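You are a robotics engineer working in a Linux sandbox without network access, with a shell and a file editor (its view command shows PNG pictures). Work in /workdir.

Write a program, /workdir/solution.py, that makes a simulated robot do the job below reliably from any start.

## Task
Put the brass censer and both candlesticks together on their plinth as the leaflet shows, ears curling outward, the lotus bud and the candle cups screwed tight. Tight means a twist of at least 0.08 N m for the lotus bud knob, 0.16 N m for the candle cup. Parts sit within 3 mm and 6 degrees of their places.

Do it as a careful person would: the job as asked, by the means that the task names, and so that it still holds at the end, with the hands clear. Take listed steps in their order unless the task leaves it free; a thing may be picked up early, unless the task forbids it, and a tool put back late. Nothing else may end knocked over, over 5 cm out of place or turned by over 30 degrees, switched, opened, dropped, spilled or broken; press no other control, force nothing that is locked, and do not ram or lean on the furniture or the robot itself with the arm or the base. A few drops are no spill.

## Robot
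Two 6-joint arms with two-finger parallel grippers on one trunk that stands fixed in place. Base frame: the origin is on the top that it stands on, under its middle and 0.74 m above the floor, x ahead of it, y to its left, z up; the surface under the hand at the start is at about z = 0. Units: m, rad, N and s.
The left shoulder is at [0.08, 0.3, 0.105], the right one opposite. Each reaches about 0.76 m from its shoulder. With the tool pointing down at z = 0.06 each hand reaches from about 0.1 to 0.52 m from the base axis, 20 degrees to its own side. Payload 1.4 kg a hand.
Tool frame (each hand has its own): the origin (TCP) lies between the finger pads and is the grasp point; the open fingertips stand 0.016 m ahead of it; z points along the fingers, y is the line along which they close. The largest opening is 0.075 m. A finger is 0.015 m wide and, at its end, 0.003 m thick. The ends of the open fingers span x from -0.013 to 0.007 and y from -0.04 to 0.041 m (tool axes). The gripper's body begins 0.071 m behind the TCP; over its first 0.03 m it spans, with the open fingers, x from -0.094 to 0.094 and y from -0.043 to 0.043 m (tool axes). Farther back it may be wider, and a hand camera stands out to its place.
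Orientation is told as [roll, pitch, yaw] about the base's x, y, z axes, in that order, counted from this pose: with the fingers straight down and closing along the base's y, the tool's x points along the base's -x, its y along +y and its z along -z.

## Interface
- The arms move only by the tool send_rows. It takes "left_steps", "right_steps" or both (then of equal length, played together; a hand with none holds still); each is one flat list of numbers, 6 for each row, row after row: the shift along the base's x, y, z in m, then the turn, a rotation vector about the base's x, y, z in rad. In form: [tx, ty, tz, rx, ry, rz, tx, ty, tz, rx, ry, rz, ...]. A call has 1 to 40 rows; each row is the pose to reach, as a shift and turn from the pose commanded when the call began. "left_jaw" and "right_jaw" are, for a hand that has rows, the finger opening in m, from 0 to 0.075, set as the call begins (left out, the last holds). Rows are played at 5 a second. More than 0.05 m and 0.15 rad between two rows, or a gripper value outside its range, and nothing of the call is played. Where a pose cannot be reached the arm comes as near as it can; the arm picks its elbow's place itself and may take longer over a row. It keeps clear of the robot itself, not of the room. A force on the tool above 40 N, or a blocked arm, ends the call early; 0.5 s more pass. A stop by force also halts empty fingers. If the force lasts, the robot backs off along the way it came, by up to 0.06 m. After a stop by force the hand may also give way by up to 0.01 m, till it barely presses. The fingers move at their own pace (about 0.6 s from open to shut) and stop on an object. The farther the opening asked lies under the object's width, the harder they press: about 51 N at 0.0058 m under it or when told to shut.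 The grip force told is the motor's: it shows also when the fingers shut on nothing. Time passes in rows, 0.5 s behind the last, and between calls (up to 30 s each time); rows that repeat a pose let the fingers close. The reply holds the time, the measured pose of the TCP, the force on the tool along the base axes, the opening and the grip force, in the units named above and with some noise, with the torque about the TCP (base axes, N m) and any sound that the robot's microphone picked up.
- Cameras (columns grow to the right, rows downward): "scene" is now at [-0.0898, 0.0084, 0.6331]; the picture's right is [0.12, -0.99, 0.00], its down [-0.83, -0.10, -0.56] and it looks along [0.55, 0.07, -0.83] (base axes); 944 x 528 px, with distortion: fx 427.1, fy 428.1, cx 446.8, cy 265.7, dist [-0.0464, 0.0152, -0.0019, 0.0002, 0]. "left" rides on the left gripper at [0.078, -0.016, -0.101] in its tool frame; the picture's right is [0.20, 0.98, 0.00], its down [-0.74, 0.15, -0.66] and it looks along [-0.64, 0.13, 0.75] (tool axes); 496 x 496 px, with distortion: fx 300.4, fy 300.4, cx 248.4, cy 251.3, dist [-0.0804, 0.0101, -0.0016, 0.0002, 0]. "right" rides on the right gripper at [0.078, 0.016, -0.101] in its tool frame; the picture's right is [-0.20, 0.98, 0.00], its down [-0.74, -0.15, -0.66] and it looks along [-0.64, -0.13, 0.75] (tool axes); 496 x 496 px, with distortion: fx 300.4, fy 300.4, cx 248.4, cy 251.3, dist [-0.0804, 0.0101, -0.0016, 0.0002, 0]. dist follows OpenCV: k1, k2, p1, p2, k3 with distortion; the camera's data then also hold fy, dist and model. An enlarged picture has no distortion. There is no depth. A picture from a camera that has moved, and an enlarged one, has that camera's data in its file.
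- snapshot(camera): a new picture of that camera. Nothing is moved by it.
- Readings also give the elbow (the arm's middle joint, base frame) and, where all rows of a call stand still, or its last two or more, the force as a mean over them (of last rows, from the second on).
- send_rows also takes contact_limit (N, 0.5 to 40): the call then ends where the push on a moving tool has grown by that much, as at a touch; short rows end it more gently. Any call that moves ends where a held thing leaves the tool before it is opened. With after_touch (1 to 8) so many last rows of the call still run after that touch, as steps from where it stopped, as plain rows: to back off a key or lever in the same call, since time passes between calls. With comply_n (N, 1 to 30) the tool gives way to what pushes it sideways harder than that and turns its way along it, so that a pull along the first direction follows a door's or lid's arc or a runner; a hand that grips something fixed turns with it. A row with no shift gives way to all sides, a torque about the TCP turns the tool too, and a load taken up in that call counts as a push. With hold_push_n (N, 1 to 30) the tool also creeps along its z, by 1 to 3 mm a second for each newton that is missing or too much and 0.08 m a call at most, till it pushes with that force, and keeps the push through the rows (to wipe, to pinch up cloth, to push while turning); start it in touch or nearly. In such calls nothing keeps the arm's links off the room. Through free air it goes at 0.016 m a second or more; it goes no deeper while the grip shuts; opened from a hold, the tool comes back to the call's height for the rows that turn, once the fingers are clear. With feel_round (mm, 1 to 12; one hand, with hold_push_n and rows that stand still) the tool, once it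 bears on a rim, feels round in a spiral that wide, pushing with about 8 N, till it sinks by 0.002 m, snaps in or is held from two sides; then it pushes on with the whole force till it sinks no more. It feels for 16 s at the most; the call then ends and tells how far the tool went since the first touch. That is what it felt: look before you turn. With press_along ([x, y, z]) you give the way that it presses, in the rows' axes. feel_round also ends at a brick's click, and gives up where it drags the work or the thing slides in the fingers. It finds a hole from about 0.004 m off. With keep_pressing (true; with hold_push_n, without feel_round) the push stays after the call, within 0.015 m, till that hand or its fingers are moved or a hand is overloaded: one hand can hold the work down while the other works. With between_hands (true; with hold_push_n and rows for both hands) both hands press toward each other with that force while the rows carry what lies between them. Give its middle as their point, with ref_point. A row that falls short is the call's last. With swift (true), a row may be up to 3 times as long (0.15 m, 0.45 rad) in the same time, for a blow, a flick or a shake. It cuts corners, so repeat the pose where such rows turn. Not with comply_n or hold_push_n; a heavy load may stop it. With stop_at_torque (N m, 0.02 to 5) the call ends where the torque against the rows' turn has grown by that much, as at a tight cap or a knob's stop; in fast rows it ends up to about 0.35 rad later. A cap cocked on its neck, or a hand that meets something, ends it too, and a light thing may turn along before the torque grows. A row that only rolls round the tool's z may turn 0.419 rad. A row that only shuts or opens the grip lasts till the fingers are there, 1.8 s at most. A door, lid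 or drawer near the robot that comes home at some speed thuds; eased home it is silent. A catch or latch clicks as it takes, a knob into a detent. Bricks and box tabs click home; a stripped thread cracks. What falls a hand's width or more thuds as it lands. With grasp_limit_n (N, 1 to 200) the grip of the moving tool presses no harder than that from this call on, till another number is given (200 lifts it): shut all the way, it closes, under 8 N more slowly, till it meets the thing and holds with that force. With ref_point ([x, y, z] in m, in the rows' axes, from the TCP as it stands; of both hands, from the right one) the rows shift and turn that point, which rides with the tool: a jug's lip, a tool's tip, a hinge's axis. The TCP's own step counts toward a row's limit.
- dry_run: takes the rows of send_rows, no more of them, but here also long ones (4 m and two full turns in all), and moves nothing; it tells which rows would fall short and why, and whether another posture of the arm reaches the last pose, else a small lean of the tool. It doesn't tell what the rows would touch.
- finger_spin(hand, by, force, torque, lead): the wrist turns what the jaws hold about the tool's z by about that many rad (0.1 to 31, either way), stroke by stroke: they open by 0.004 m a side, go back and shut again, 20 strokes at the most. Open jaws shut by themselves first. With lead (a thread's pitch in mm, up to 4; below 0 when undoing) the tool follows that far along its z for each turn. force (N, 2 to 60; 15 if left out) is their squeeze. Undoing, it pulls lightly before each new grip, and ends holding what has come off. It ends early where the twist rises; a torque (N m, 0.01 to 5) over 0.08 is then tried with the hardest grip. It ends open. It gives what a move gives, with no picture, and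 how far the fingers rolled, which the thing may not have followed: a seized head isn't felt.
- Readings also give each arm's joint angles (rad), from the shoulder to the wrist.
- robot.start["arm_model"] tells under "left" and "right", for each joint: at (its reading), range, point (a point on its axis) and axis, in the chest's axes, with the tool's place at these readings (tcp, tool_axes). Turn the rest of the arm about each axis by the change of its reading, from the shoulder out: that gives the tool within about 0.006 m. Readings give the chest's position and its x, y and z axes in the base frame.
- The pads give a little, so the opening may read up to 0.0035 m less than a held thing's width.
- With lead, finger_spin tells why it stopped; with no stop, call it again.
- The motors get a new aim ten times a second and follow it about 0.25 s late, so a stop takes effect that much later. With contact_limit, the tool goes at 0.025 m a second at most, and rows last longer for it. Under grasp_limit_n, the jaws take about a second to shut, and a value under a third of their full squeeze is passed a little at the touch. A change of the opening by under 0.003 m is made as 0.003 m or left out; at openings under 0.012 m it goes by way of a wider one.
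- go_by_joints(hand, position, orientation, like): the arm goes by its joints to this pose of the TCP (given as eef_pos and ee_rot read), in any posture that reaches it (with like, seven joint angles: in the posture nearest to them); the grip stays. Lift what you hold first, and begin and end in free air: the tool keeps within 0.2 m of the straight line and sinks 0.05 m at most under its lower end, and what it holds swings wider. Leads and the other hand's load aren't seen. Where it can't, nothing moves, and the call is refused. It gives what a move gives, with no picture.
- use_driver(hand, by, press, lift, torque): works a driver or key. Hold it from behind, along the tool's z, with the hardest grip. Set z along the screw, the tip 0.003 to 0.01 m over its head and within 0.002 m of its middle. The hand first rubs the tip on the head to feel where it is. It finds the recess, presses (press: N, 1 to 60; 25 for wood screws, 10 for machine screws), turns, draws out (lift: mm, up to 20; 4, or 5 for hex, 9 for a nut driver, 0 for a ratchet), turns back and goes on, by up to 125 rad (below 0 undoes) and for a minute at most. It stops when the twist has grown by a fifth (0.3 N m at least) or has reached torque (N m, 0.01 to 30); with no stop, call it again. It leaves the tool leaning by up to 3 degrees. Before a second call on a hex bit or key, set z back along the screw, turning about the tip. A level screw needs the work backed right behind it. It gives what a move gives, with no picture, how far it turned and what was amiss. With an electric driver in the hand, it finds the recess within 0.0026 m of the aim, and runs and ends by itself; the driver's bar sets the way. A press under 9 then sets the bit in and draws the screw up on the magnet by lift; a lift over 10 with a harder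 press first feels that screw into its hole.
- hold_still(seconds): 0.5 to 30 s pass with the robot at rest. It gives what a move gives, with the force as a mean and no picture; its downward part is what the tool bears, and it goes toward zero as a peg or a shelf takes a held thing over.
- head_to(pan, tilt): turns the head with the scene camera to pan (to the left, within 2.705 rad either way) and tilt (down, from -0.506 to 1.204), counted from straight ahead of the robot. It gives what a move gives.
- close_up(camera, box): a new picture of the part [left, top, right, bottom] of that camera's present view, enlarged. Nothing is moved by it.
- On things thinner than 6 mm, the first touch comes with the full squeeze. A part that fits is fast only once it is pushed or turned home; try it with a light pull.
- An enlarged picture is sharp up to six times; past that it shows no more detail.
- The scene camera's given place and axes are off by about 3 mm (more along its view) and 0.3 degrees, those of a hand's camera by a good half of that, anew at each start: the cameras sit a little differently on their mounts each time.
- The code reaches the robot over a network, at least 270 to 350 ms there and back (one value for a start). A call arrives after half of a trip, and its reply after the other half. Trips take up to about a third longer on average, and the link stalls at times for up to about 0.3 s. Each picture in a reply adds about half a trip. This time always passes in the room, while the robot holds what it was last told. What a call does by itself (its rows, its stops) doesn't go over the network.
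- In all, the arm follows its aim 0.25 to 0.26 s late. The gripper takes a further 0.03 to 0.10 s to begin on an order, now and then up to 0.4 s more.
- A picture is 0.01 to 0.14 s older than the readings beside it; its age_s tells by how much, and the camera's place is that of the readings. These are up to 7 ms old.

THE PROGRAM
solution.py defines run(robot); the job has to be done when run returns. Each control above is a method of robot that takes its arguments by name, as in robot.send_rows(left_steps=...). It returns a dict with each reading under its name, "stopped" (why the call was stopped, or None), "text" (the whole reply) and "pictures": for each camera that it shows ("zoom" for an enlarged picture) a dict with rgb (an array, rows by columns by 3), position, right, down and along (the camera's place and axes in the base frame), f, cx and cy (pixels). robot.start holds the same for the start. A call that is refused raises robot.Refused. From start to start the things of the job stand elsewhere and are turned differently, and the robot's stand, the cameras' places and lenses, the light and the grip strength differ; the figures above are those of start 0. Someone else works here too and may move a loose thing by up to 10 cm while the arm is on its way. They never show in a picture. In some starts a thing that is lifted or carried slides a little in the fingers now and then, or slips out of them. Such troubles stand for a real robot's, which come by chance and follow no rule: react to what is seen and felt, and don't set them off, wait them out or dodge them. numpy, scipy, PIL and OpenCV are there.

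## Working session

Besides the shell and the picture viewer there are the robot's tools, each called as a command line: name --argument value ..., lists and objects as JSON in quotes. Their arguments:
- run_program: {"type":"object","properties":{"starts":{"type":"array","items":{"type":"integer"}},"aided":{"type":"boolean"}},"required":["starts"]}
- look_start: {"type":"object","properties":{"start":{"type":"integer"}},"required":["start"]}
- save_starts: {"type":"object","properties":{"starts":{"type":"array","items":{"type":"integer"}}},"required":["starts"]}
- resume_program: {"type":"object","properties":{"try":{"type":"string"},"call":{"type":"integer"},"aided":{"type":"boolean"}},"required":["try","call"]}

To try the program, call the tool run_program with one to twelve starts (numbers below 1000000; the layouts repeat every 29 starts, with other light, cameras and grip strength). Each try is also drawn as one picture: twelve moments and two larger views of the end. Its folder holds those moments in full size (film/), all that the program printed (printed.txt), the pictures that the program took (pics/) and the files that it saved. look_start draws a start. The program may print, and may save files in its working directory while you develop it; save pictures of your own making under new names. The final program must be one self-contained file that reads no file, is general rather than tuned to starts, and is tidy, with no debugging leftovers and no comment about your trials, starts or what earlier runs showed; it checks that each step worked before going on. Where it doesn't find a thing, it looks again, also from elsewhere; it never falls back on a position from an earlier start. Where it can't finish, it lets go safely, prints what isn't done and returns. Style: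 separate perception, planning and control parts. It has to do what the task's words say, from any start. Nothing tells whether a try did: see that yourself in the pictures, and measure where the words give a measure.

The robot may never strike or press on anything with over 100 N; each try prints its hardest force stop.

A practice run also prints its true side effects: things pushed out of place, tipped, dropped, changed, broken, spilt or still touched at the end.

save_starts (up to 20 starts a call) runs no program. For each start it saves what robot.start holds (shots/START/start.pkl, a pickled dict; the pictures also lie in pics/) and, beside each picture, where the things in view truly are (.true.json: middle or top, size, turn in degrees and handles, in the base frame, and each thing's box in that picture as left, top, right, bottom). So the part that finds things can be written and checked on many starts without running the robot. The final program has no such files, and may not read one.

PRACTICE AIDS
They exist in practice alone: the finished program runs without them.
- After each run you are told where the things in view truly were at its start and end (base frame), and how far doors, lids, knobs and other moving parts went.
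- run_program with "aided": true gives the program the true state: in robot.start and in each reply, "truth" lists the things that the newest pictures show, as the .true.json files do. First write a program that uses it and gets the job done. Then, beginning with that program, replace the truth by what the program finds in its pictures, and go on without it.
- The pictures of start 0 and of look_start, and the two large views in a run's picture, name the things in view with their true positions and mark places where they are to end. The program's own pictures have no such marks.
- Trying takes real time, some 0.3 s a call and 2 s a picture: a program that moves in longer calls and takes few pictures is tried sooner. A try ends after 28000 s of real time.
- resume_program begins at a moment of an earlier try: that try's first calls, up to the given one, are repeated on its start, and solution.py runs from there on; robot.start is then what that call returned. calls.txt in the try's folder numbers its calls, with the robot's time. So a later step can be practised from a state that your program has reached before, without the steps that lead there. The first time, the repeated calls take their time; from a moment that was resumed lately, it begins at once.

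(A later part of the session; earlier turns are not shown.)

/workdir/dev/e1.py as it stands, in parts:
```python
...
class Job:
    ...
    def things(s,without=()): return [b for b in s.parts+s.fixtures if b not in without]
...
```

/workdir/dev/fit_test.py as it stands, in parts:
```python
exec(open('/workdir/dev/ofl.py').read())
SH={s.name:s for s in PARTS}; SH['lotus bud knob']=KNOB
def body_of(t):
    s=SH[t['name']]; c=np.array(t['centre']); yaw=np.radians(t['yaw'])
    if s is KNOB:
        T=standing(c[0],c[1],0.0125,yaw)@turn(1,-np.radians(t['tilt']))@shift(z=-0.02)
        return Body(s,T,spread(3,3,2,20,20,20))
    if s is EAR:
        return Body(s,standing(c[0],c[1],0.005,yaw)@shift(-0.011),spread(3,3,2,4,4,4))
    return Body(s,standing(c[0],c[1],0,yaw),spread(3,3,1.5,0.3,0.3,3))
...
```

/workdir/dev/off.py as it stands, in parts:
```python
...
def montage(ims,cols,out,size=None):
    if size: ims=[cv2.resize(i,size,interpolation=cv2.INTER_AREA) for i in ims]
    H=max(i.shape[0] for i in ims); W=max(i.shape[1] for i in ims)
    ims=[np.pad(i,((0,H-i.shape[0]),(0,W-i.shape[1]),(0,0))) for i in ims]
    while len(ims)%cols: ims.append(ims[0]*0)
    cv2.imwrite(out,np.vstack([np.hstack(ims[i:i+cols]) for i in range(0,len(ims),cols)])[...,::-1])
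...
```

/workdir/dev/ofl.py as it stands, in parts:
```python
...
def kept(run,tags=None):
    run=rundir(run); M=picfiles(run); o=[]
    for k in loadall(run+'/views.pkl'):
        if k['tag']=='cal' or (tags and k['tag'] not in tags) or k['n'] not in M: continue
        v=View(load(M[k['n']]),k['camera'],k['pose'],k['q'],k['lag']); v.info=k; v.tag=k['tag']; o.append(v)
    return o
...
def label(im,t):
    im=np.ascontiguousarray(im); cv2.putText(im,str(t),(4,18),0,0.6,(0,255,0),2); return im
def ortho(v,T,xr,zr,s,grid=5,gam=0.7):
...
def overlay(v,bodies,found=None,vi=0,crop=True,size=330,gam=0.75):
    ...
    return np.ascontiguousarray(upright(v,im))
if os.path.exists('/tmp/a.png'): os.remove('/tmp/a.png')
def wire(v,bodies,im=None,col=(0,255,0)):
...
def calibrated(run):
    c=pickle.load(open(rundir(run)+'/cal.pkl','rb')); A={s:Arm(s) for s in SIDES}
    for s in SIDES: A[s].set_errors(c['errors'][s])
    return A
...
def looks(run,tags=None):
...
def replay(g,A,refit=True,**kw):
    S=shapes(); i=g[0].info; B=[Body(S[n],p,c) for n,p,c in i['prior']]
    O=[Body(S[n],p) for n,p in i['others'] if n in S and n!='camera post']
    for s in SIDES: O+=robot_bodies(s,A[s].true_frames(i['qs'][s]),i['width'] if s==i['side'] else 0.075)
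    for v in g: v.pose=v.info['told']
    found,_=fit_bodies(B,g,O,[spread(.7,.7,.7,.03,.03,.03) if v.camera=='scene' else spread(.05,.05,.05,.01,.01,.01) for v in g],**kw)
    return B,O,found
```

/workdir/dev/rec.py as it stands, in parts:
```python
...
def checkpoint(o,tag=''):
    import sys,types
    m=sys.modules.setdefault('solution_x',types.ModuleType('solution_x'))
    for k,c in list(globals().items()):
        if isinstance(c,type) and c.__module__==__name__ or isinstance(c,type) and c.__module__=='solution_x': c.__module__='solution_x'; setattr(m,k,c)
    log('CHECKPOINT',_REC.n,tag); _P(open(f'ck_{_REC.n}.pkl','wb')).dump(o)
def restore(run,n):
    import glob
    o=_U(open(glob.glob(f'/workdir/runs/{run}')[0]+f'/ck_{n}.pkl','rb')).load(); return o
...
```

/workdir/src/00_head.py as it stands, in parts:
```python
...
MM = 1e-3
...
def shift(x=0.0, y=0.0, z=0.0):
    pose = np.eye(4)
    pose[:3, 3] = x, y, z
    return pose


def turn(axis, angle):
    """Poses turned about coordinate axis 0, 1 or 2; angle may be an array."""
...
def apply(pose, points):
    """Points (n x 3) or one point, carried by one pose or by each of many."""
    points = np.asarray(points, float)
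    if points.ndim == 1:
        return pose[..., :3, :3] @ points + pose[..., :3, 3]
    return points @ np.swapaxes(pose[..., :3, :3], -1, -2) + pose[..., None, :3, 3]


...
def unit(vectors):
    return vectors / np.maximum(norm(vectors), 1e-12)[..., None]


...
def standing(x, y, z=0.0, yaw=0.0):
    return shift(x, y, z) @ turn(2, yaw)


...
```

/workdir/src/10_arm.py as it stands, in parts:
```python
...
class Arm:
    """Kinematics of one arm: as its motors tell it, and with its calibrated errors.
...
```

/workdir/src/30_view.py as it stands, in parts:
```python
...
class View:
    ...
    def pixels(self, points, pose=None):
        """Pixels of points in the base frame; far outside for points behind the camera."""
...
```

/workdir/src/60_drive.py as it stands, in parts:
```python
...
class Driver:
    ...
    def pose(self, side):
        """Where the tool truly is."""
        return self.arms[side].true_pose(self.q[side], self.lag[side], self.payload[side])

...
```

```bash
cd /workdir && for s in 0 9; do grep -E 'move|PLACED|says|STOP|Error|Trouble|MOVED|down -2' runs/013_start$s/log.txt | cut -c1-190 ; grep -E '\] on |range| turn|\] open' runs/013_start$s/log.txt | cut -c1-200 | head -40; done
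```

```text
[13 15s]  move right 37.5 0.23962359388202273 [0.    0.    0.044]
[33 46s]  down -2 [-0.1 -1.1  2.6 -0.4  0.1  0.2] [-1.1, -1.5, 3.5] 0.0428
[38 51s]  PLACED [ 0.9 -1.5  0.2 -0.1 -0.2  0.1] [261.4483 -21.2587  21.3133]
[38 51s]  move left 22.5 0.31989852826725457 [0.   0.   0.07]
[59 84s]  down -2 [-1.   0.3  3.6 -0.  -0.2  0.1] [1.9, -1.8, 2.7] 0.055
[64 88s]  PLACED [-1.1 -0.5  0.2 -0.1  0.  -0.1] [260.7131 -22.1803  66.3408]
[64 88s]  move right 29.999999999999996 0.5085200363883617 [0.    0.    0.011]
[82 119s]  down -2 [-0.4  0.2  4.2  0.2 -0.4  0.2] [0.7, -0.5, 2.9] 0.0554
[87 124s]  PLACED [-0.4 -0.1  0.1  0.   0.1 -1.1] [259.3479 -22.6324 134.9453]
[87 124s]  move right 59.99999999999999 1.1810211732467348 [0.    0.    0.018]
[179 276s] send_rows says None ['heard: thud']
[232 368s] send_rows STOPPED stopped in row 7 (right hand): the torque grew by the amount asked; the commanded pose is now the measured one ['stopped in row 7 (right hand): the torque grew b
[108 153s] on 6.347684776829909 [(' lid', [258, -21, 155], -103.0, 0), ('knob', [258, -21, 194], -148.0, 0)] [ 0.44   -0.1117 -4.2068  0.4418  0.0054  0.031 ]
[108 153s] range -90.0 40.0 lean 59.99999999999999
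[109 156s]  turn 0 -29 -28.1 [-0.4 -0.5  6.7] [-1.1   0.43 -3.03 -0.01 -0.07 -0.26] [0.07, -0.06, 0.07] [(' lid', [258, -21, 155], -105.0, 0), ('knob', [258, -21, 194], -176.0, 0)]
[110 158s]  turn 0 -57 -56.7 [-0.9 -1.6  7.1] [ 0.46  5.54 -0.21 -1.24  0.98 -1.06] [-0.08, -0.07, 0.05] [(' lid', [258, -21, 155], -106.0, 0), ('knob', [258, -21, 194], 155.0, 0)]
[111 159s]  turn 0 -86 -85.6 [-1.2 -1.   7. ] [-2.61  6.71  0.25 -1.41  0.43 -2.18] [-0.07, 0.05, 0.04] [(' lid', [259, -21, 155], -106.0, 0), ('knob', [259, -21, 194], 127.0, 0)]
[115 162s] open [(' lid', [259, -21, 155], -107.0, 0), ('knob', [259, -21, 194], 126.0, 0)]
[120 174s]  turn 1 -6 -5.7 [0.1 0.8 7.3] [-5.21  2.3  -3.16 -0.2  -0.82 -0.95] [-0.04, 0.03, 0.04] [(' lid', [258, -22, 155], -109.0, 0), ('knob', [258, -22, 194], 81.0, 0)]
[121 176s]  turn 1 -46 -45.8 [-0.7 -0.2  7.8] [-1.38  3.2  -0.78 -0.84  0.27 -0.59] [0.1, -0.06, 0.07] [(' lid', [258, -22, 155], -109.0, 0), ('knob', [258, -21, 194], 41.0, 0)]
[122 178s]  turn 1 -86 -85.9 [-0.8 -1.9  7.7] [-1.14  2.95 -1.26 -0.66  0.13 -0.85] [0.1, 0.0, 0.01] [(' lid', [258, -22, 155], -109.0, 0), ('knob', [258, -22, 194], 1.0, 0)]
[126 181s] open [(' lid', [258, -22, 155], -109.0, 0), ('knob', [258, -22, 194], 1.0, 0)]
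[131 193s]  turn 2 -6 -5.8 [-0.9  0.1  8.4] [-5.11  0.07 -4.84  0.59 -0.94 -0.86] [0.07, 0.06, 0.06] [(' lid', [258, -22, 155], -109.0, 0), ('knob', [258, -22, 194], -45.0, 0)]
[132 195s]  turn 2 -46 -45.7 [-1.1 -0.3  9. ] [-2.23  5.88  0.79 -1.48  0.54 -1.09] [0.11, -0.04, 0.06] [(' lid', [258, -22, 155], -109.0, 0), ('knob', [258, -22, 193], -85.0, 0)]
[133 197s]  turn 2 -86 -85.7 [-1.4 -1.8  8.8] [-3.45  6.5   0.98 -1.4   0.33 -2.15] [0.11, -0.03, 0.06] [(' lid', [258, -21, 155], -109.0, 0), ('knob', [258, -21, 193], -125.0, 0)]
[137 200s] open [(' lid', [258, -22, 155], -109.0, 0), ('knob', [258, -22, 193], -125.0, 0)]
[142 212s]  turn 3 -6 -6.1 [-0.4 -0.1  9.2] [-3.69 -0.01 -4.07  0.4  -0.67 -0.57] [0.04, 0.1, 0.01] [(' lid', [258, -22, 155], -110.0, 0), ('knob', [258, -22, 193], -171.0, 1)]
[143 214s]  turn 3 -46 -46.0 [-1.6 -0.3  9.3] [-2.93  2.65 -1.29 -0.65 -0.06 -0.65] [0.11, 0.0, 0.03] [(' lid', [258, -21, 155], -110.0, 0), ('knob', [258, -21, 193], 149.0, 0)]
[144 216s]  turn 3 -86 -85.9 [-1.1 -0.6  9.1] [-5.72 10.7   3.6  -2.29  0.56 -3.38] [0.09, -0.11, 0.07] [(' lid', [258, -22, 155], -110.0, 0), ('knob', [258, -21, 193], 109.0, 0)]
[148 219s] open [(' lid', [258, -22, 155], -110.0, 0), ('knob', [258, -22, 193], 109.0, 0)]
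[153 231s]  turn 4 -6 -6.0 [-0.  -0.   9.4] [-2.91  1.55 -2.26 -0.31 -0.43 -0.51] [0.04, 0.06, 0.05] [(' lid', [258, -22, 155], -110.0, 0), ('knob', [257, -22, 193], 63.0, 1)]
[154 233s]  turn 4 -46 -45.9 [-1.4 -0.7 10.1] [-1.09  3.64  0.36 -1.08  0.56 -0.67] [0.06, 0.04, -0.01] [(' lid', [258, -21, 155], -110.0, 1), ('knob', [258, -21, 193], 23.0, 1)]
[155 235s]  turn 4 -86 -86.1 [-1.2 -1.4  9.7] [-2.47  4.25 -0.21 -0.92  0.1  -1.21] [0.11, -0.07, 0.01] [(' lid', [258, -21, 155], -110.0, 1), ('knob', [258, -21, 193], -17.0, 1)]
[159 238s] open [(' lid', [258, -22, 155], -110.0, 0), ('knob', [258, -22, 193], -17.0, 0)]
[164 250s]  turn 5 -6 -6.0 [-1.1  0.3 11.4] [-4.01  0.54 -4.37  0.28 -0.75 -0.66] [-0.01, 0.07, 0.07] [(' lid', [257, -22, 155], -110.0, 0), ('knob', [257, -22, 192], -63.0, 0)]
[165 252s]  turn 5 -46 -45.8 [-1.3 -0.  12.1] [-2.55  2.61 -2.43 -0.48 -0.18 -0.64] [0.15, -0.07, 0.05] [(' lid', [258, -21, 155], -110.0, 0), ('knob', [258, -21, 192], -102.0, 0)]
[166 254s]  turn 5 -86 -86.0 [-0.4 -1.2 11.9] [-2.18  6.2   0.29 -1.32  0.33 -1.77] [0.09, -0.05, 0.03] [(' lid', [258, -22, 155], -110.0, 0), ('knob', [258, -21, 192], -143.0, 0)]
[170 257s] open [(' lid', [258, -22, 155], -110.0, 0), ('knob', [258, -22, 192], -143.0, 0)]
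[175 269s]  turn 6 -6 -6.3 [11.  -2.1 -8.6] [-4.23 -0.73 -2.56  0.88 -0.83 -0.76] [-0.05, -0.01, 0.04] [(' lid', [258, -20, 155], -105.0, 0), ('knob', [258, -20, 192], -146.0, 0)]
[176 271s]  turn 6 -46 -45.2 [  3.7  -3.1 -11.8] [ 3.52  3.85 -1.64 -0.65  0.76 -0.29] [0.05, -0.03, 0.04] [(' lid', [260, -12, 156], -105.0, 5), ('knob', [261, -9, 193], -146.0, 5)]
[177 273s]  turn 6 -86 -85.9 [  9.9   4.4 -16.2] [-5.87 13.35  4.39 -2.2   0.69 -3.73] [0.0, 0.0, -0.04] [(' lid', [261, -10, 156], -104.0, 7), ('knob', [261, -6, 193], -146.0, 7)]
[181 276s] open []
[186 288s]  turn 7 -6 -5.6 [ 11.   -2.2 -35.3] [-3.76  1.04 -1.1   0.22 -0.52 -0.75] [-0.01, 0.0, 0.04] []
[187 290s]  turn 7 -46 -44.7 [ 12.4  -1.9 -57.5] [-2.07  2.32  0.8  -0.38  0.01 -0.58] [0.05, -0.02, 0.06] []
[188 292s]  turn 7 -86 -85.5 [  7.1  -2.9 -70.7] [-4.94  8.91  2.83 -1.25  0.31 -2.56] [-0.01, -0.05, 0.06] []
[192 294s] open []
[197 306s]  turn 8 -6 -5.7 [  8.   -2.2 -84.2] [-3.95  0.73 -0.62  0.23 -0.31 -0.73] [-0.03, 0.06, -0.06] []
[198 309s]  turn 8 -46 -44.4 [   8.9   -3.9 -101.2] [-1.11  2.42  1.75 -0.42  0.4  -0.57] [0.04, -0.02, 0.04] []
[199 311s]  turn 8 -86 -85.3 [   6.6   -4.6 -111.8] [-0.27  4.43  0.56 -0.23  0.27 -0.98] [0.03, -0.04, 0.01] []
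[203 314s] open []
[208 326s]  turn 9 -6 -5.4 [   1.1   -3.  -112.1] [-2.42 -0.07 -3.45  0.3  -0.15 -0.43] [0.04, -0.06, 0.05] []
[209 328s]  turn 9 -46 -45.5 [  -1.2   -1.4 -111.6] [-2.23  3.4  -1.82 -0.35  0.38 -0.74] [0.08, -0.02, 0.06] []
[13 16s]  move left 67.5 0.7319258153303583 [0.    0.    0.085]
[33 49s]  down -2 [-0.4  0.   5.7 -0.6 -0.4 -0.2] [-2.2, 1.1, 5.9] 0.0055
[38 54s]  PLACED [ 0.8 -2.8  0.7 -0.1  0.1  0.3] [ 275.2009 -134.6096   21.635 ]
[38 54s]  move left 52.5 0.4534532683861673 [0.     0.     0.0485]
[42 59s] MOVED
[42 59s]  move left 52.5 0.45148151548481125 [0.     0.     0.0485]
[60 88s]  down -2 [-1.1 -1.6  6.3 -0.5 -0.4 -0.1] [0.5, -1.4, 3.3] 0.0227
[65 93s]  PLACED [-0.5 -1.1  4.5 -0.4 -0.8 -0.3] [ 273.8114 -133.2873   61.4974]
[65 93s]  move left 37.5 0.39173521393283633 [0.    0.    0.011]
[86 128s]  down -2 [ 15.2 -30.   64.9 -12.1  -6.2  -0.1] [-1.8, 0.8, 7.5] 0.0227
Refused: row 1 steps farther than a row can; nothing moved
```

```bash
cd /workdir && sed -n '/MOVED/,$p' runs/013_start9/log.txt | cut -c1-130 | grep -v path | head -44; cat > /tmp/p.py <<'E'
exec(open('/workdir/dev/ofl.py').read())
ims=[]
r='013_start9'; A=calibrated(r)
G=[g for g in looks(r) if g[0].info['n']>50 and g[0].tag in('hover','after')]
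for g in [G[0],G[2],G[3],G[4]]:
    B,O,f=replay(g,A); ims+=[overlay(v,B,f,k,False,400) for k,v in enumerate(g)]
montage(ims,4,'/tmp/a.png')
E
python3 /tmp/p.py
```

```text
[42 59s] MOVED
[42 59s] STEP fluted stem
[42 59s]  move left 52.5 0.45148151548481125 [0.     0.     0.0485]
[45 62s]   pre fluted stem [ 1.6 -0.2  2.  -0.2  0.  -0.4] 0.82 [177, 105]
[47 67s]  at grasp [ 1.3  0.6 -0.3  0.2  0.1 -0.1]
[48 69s]  shut 0.0229 55.0 [ 1.2 -0.6  0.2  0.   0.   0.1]
[49 71s]  mass 0.16386924671920025
[49 71s]  lifted [ 1.1 -2.4  1.5 -0.5 -0.2 -0. ] [0.4, -0.1, -2.9] 0.0229
[51 71s]   inhand fluted stem [-2.   0.3  1.   0.6  2.6  0.8] 0.87 [155, 74]
[55 77s]   hover fluted stem [ 0.2 -0.3 -0.1 -0.2  0.1  0.1] 0.86 [170, 63]
[55 77s]   hover candlestick foot [-0.2  2.5 -0.7  0.2  0.  -0.6] 0.68 [41, 119]
[55 77s]  miss [ 2.7 -4.4  3.5 -0.9 -0.3  0.8] 0.0229 mass -0.2 trim [1. 1. 1. 7. 1. 1.]
[58 80s]   hover fluted stem [-0.4  0.6  0.1  0.5  0.1 -0.1] 0.86 [174, 63]
[58 80s]   hover candlestick foot [ 1.1  0.8 -0.1  0.5  0.1 -0.7] 0.58 [43, 116]
[58 80s]  miss [ 0.  -0.5  4.  -0.6 -0.2  0.8] 0.0229 mass -0.39 trim [ 2.  1.  5.  9.  2. -0.]
[59 83s]  down 105 [ 1.  -1.9  7.5 -1.2 -0.8  0.1] [-1.1, 2.6, -3.3] 0.0229
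[60 88s]  down -2 [-1.1 -1.6  6.3 -0.5 -0.4 -0.1] [0.5, -1.4, 3.3] 0.0227
[62 92s]  open [ 0.2 -0.8  0.3 -0.1 -0.1  0. ]
[65 93s]   after fluted stem [-1.8  0.3  0.6 -0.1  0.1  0.7] 0.28 [158, 69]
[65 93s]   after candlestick foot [-2.3 -0.8  0.5 -0.3  0.6  0.9] 0.63 [24, 58]
[65 93s]  PLACED [-0.5 -1.1  4.5 -0.4 -0.8 -0.3] [ 273.8114 -133.2873   61.4974]
[65 93s] CHECKPOINT 65 
[65 93s] STEP drip pan
[65 93s]  move left 37.5 0.39173521393283633 [0.    0.    0.011]
[68 100s]   pre drip pan [ 0.3 -0.   2.3 -0.2 -0.2  0. ] 0.86 [177, 117]
[70 104s]  at grasp [ 0.3  0.   0.1 -0.3 -0.1  0.3]
[71 106s]  shut 0.0227 55.1 [ 0.4 -0.1  0.2 -0.2 -0.1  0.2]
[72 108s]  mass 0.14615990229240242
[72 108s]  lifted [-0.4 -0.3 -3.2  0.2  0.4 -0.1] [1.3, -0.3, -1.4] 0.0227
[74 108s]   inhand drip pan [-1.   0.1  0.1  0.2  0.1  0.3] 0.83 [165, 130]
[78 116s]   hover drip pan [ 0.1 -0.1 -0.1  0.   0.1 -0.1] 0.85 [136, 159]
[78 116s]   hover candlestick foot [ 2.3 -1.7  0.2  0.4 -0.3 -1. ] 0.73 [26, 43]
[78 116s]   hover fluted stem [-2.1  0.1 -0.9  0.  -0.   0.1] 0.44 [194, 120]
[78 116s]  miss [-2.4  2.9 -2.1  0.   0.7  0.8] 0.0227 mass -0.26 trim [-1. -1. -3. -0.  3.  1.]
[81 119s]   hover drip pan [ 0.1 -0.2 -0.1  0.   0.   0.1] 0.84 [139, 155]
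[81 119s]   hover candlestick foot [-1.7  0.   2.7  0.2 -0.3 -0.5] 0.73 [19, 40]
[81 119s]   hover fluted stem [ 1.1 -0.1 -0.9 -0.   0.   0.2] 0.42 [196, 130]
[81 119s]  miss [ 2.3  1.7 -1.6 -0.3  0.5  1. ] 0.0227 mass 0.83 trim [ 0.  4. -8.  2.  3. -3.]
[84 122s]   hover drip pan [-0.   0.1  0.1 -0.1 -0.1  0.3] 0.85 [139, 157]
[84 122s]   hover candlestick foot [-0.4  0.2 -0.2  0.2 -0.2  1.6] 0.74 [18, 42]
[84 122s]   hover fluted stem [-0.5 -1.3 -0.3  0.  -0.  -0.4] 0.41 [190, 126]
[84 122s]  miss [ 1.2  0.  -0.1  0.1 -0.1 -1.5] 0.0227 mass -0.05 trim [-1.  0. -2. -3. -2. -2.]
[85 125s]  down 55 [ 1.5 -2.4  6.3 -1.2 -0.5 -0.3] [1.2, -1.7, 1.6] 0.0227
[86 128s]  down -2 [ 15.2 -30.   64.9 -12.1  -6.2  -0.1] [-1.8, 0.8, 7.5] 0.0227
```

View /tmp/a.png

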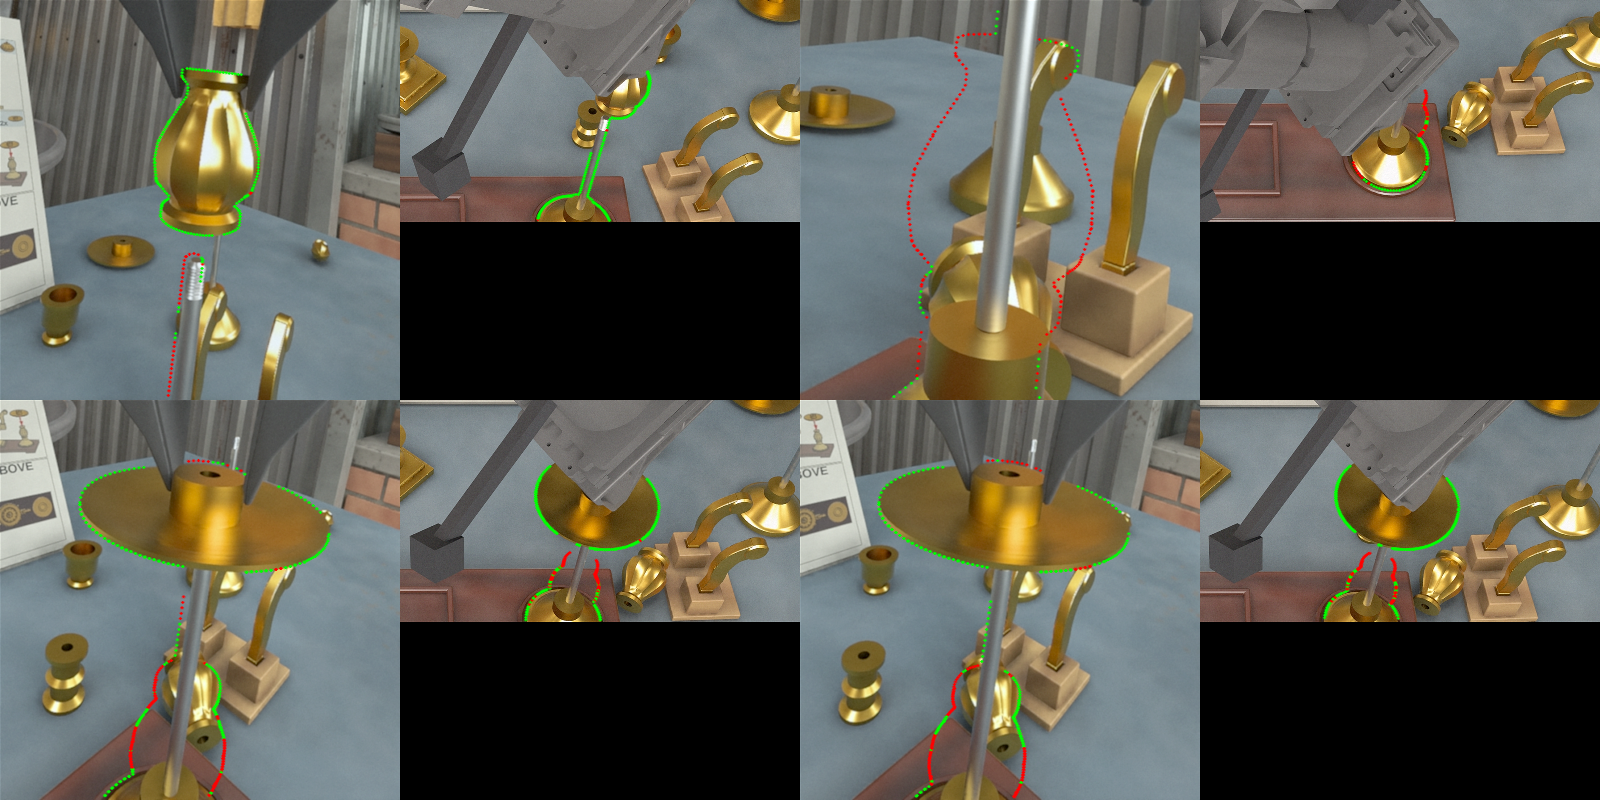

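```bash
cd /workdir
cat > /tmp/p.py <<'E'
exec(open('/workdir/dev/ofl.py').read())
ims=[]
def strip(v,T):
    d=T[:2,3]-v.pose[:2,3]; F=standing(T[0,3],T[1,3],T[2,3],np.arctan2(d[1],d[0])-np.pi/2)
    X,Z=np.meshgrid(np.arange(-12,12,1/6)*MM,np.arange(158,95,-1/6)*MM); u=v.pixels(apply(F,np.stack([X,X*0,Z],-1).reshape(-1,3))).reshape(*X.shape,2).astype(np.float32)
    return label(cv2.remap(v.rgb,u[...,0],u[...,1],cv2.INTER_CUBIC),v.camera[0])
for r in('011_start9','013_start9'):
    G=[g for g in looks(r,['hover']) if g[0].info['post'][0][0]=='fluted stem']
    for v in G[0]: ims.append(strip(v,v.info['post'][1][1]))
for r in('007_start4','007_start9'):
    for v in kept(r,['candlestick foot']):
        c=v.info['truth']['centre']; ims.append(strip(v,standing(c[0],c[1],0.001)))
print(len(ims)); montage(ims[:22],11,'/tmp/a.png')
E
python3 /tmp/p.py
```

```text
12
```

View /tmp/a.png

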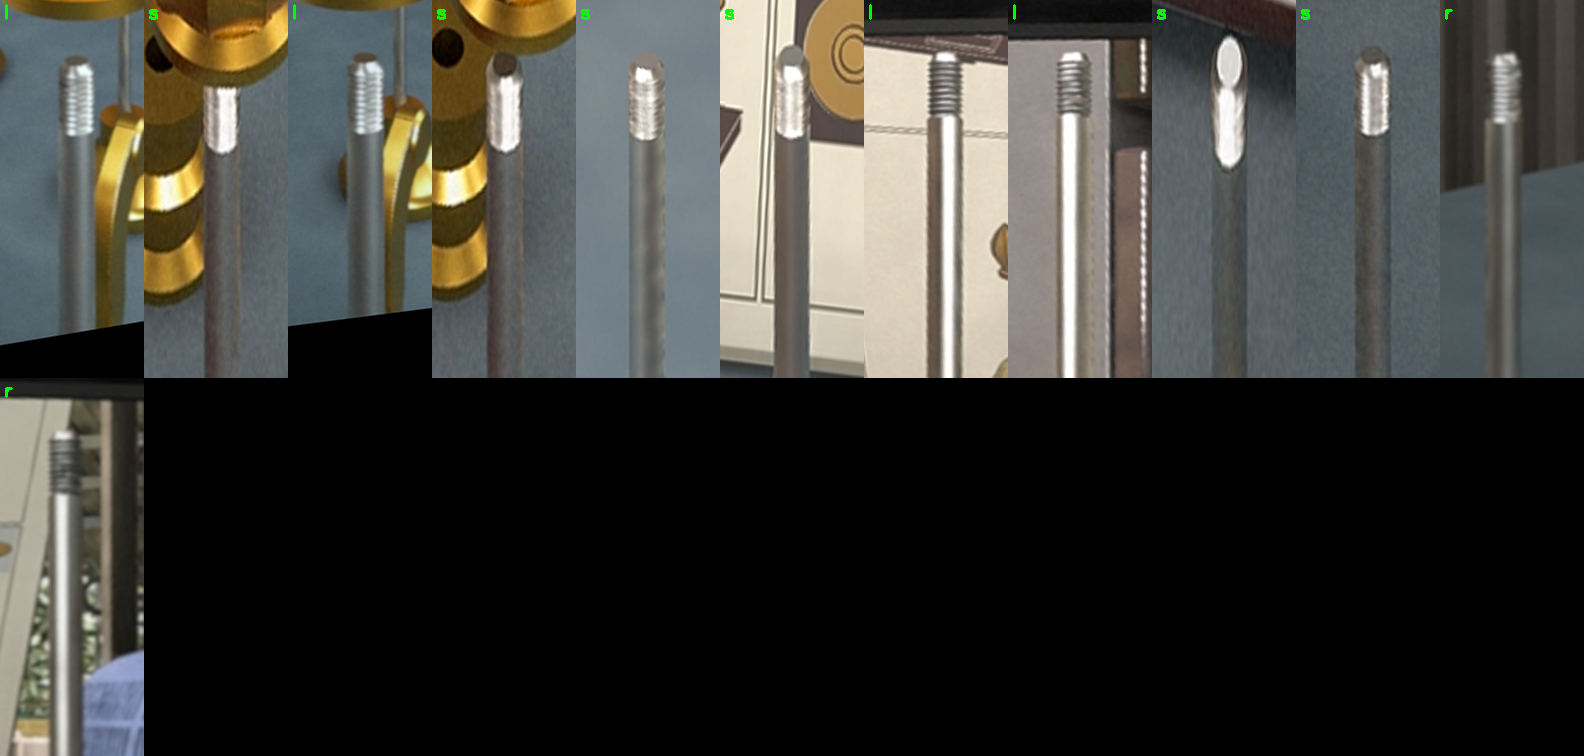

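```bash
cd /workdir && cat dev/refine.py && cat > /tmp/p.py <<'E'
exec(open('/workdir/dev/fit_test.py').read().split("if __name__")[0])
ims=[]
for r in('007_start4','007_start9'):
    for v in kept(r,['censer ear']):
        t=v.info['truth']; b=body_of(t); n=b.pose[:3,1]@unit(v.pose[:3,3]-b.middle); print(r,v.camera,t['centre'],t['yaw'],round(n,2))
        if abs(n)>0.5: ims.append(ortho(v,b.pose@shift(0,4*MM*np.sign(n),-0.005),(-25,45),(-5,100),5,10))
montage(ims[:4],4,'/tmp/a.png')
for i in range(29):
    T=things(i); L=[t for t in T if 'leaflet' in t['name']]; E=[t for t in T if t['name']=='censer ear']; P=[t for t in T if 'plinth' in t['name']][0]
    print(i,P['centre'][:2],P['yaw'],E[0]['centre'][:2],E[0]['yaw'],[(l['centre'],l['size'],l['yaw'],l['tilt']) for l in L][:1])
E
python3 /tmp/p.py
```

```text
exec(open('/workdir/dev/fit_test.py').read().split("if __name__")[0])
import re
from scipy.optimize import least_squares
def sdist(view,body,E):
    best=np.full(len(E),1e9)
    for pc,(o,P) in zip(body.shape.pieces,hulls_of(view,body)):
        if len(P)<3: continue
        S=np.roll(P,-1,0)-P; k=norm(S)>1e-6; P=P[k]; S=S[k]; N=unit(S)[:,::-1]*[1,-1]; N*=np.sign(((P-P.mean(0))*N).sum(1))[:,None]
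        best=np.minimum(best,(E@N.T-(P*N).sum(1)).max(1))
    return best
def refine(tmpl,groups,iters=3,sig=1.5,show=True):
    """tmpl: expression with {name=value} or {name}; groups: list of (Body, views, others)"""
    names={}
    for m in re.finditer(r'\{(\w+)=(-?[\d.]+)\}',tmpl): names[m[1]]=float(m[2])
    expr=re.sub(r'\{(\w+)(=-?[\d.]+)?\}',r'{\1}',tmpl); K=list(names); x0=np.array([names[k] for k in K]); x=x0.copy()
    mk=lambda x: Shape('x',eval(expr.format(**dict(zip(K,map(float,x))))))
    doubts=[g[0].doubt.copy() for g in groups]; P0=[g[0].pose.copy() for g in groups]
    for it in range(iters):
        s=mk(x); data=[]; ims=[]
        for g,D,p0 in zip(groups,doubts,P0):
            b,vs=g[:2]; oth=g[2] if len(g)>2 else ()
            b.shape=s; b.doubt=D; b.pose=p0
            for v in vs: v.pose=getattr(v,'pose0',v.pose); v.pose0=v.pose
            found,_=fit_bodies([b],vs,oth,loose=[spread(.5,.5,.5,.1,.1,.1)]*len(vs))
            for i,v in enumerate(vs):
                if (i,0) not in found or found[i,0][1].mean()<0.3: continue
                o=Outline(v,b,oth); R=int(max(3,(2.0,1.2,0.7,0.5,0.5)[it]*MM*o.scale)); off,w=edges_near(v,o,R)
                w=w*np.exp(-0.5*(off/R*1.2)**2); j=w.argmax(1); a=np.arange(len(j)); k=w[a,j]>0.15
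                data.append((b,v,(o.pixels+off[a,j][:,None]*o.normals)[k],o.scale,o.give[k])); ims.append(overlay(v,[b],found,i,size=300))
        def res(x,d,dp=np.zeros(6)):
            b,v,E,sc,give=d
            return sdist(v,Body(x,nudge(b.pose,dp)),E)/sc/MM/np.hypot(0.12+0.3e3/sc,give*10)
        for _ in range(3):
            s=mk(x); S=[mk(x+0.05*e) for e in np.eye(len(x))]; n=len(x); A=np.eye(n)/sig**2; bb=(x-x0)/sig**2; allr=[]
            for d in data:
                dp=d[0].__dict__.setdefault('dps',{}).get((it,id(d[1])),np.zeros(6))
                r=res(s,d,dp); J=np.array([(res(q,d,dp)-r)/0.05 for q in S]).T; st=np.repeat([MM,DEG],3)*0.02
                Jp=np.array([(res(s,d,dp+e*st)-r)/0.02 for e in np.eye(6)]).T; w=1/(1+r**2/2)*min(1,60/len(r))
                pr=np.eye(6)/np.array([.3,.3,.3,.2,.2,.3])**2; H=Jp.T@(Jp*w[:,None])+pr; C=Jp.T@(J*w[:,None]); gp=Jp.T@(w*r)+pr@(dp/st*0.02)
                A+=J.T@(J*w[:,None])-C.T@np.linalg.solve(H,C); bb+=J.T@(w*r)-C.T@np.linalg.solve(H,gp); d[0].dps[it,id(d[1])]=dp-np.linalg.solve(H,gp)*st/0.02; allr.append(r)
            x=x-np.linalg.solve(A,bb)
    print('rms',np.sqrt(np.median(np.concatenate(allr)**2)).round(2),' '.join(f'{k}={v:.1f}({e:.1f})' for k,v,e in zip(K,x,np.sqrt(np.diag(np.linalg.inv(A))))))
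    print(expr.format(**{k:('%g'%round(v,1)) for k,v in zip(K,x)})); print([round(g[0].pose[2,3]*1000,1) for g in groups])
    return ims
def G(name): return [(body_of(t),vs) for r,t,vs in sets([name])]
007_start4 scene [0.246, -0.132, 0.048] -100.0 -0.51
007_start4 scene [0.29, -0.14, 0.048] -100.0 -0.56
007_start9 scene [0.295, -0.25, 0.048] -79.0 -0.44
007_start9 scene [0.339, -0.242, 0.048] -79.0 -0.49
0 [0.258, -0.02] -12.0 [0.241, -0.176] -89.0 []
1 [0.283, -0.154] -76.0 [0.267, -0.422] -94.0 []
2 [0.321, 0.36] 7.0 [0.166, 0.056] -92.0 []
3 [0.307, -0.052] -89.0 [0.266, -0.326] -64.0 []
4 [0.31, 0.167] -88.0 [0.246, -0.132] -100.0 []
5 [0.275, -0.112] -86.0 [0.258, -0.369] -74.0 []
6 [0.292, 0.078] -89.0 [0.142, -0.184] -116.0 []
7 [0.29, -0.23] -90.0 [0.273, -0.521] -71.0 []
8 [0.221, -0.093] -91.0 [0.251, -0.388] -103.0 []
9 [0.272, 0.0] -90.0 [0.295, -0.25] -79.0 []
10 [0.26, 0.081] -87.0 [0.275, -0.218] -127.0 []
11 [0.251, -0.205] -95.0 [0.113, -0.456] -104.0 []
12 [0.271, 0.053] -94.0 [0.331, -0.197] -88.0 []
13 [0.3, -0.053] 76.0 [0.252, -0.297] -91.0 []
14 [0.148, 0.143] 7.0 [0.13, -0.183] -70.0 []
15 [0.267, 0.161] -88.0 [0.261, -0.103] -116.0 []
16 [0.288, 0.046] 79.0 [0.106, -0.058] -90.0 []
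17 [0.322, -0.057] -82.0 [0.267, -0.302] -94.0 []
18 [0.297, 0.165] -91.0 [0.246, -0.133] -90.0 []
19 [0.287, -0.131] -90.0 [0.26, -0.397] -79.0 []
20 [0.288, 0.262] -92.0 [0.264, -0.007] -74.0 []
21 [0.28, 0.05] -89.0 [0.28, -0.197] -84.0 []
22 [0.291, 0.071] -88.0 [0.145, -0.193] -97.0 []
23 [0.29, -0.018] -87.0 [0.109, -0.158] -115.0 []
24 [0.305, 0.283] -86.0 [0.289, 0.036] -99.0 []
25 [0.251, -0.209] -93.0 [0.201, -0.476] -58.0 []
26 [0.287, 0.274] -89.0 [0.234, 0.035] -104.0 []
27 [0.28, 0.14] -90.0 [0.133, -0.12] -55.0 []
28 [0.29, 0.07] -90.0 [0.114, -0.166] -75.0 []
```

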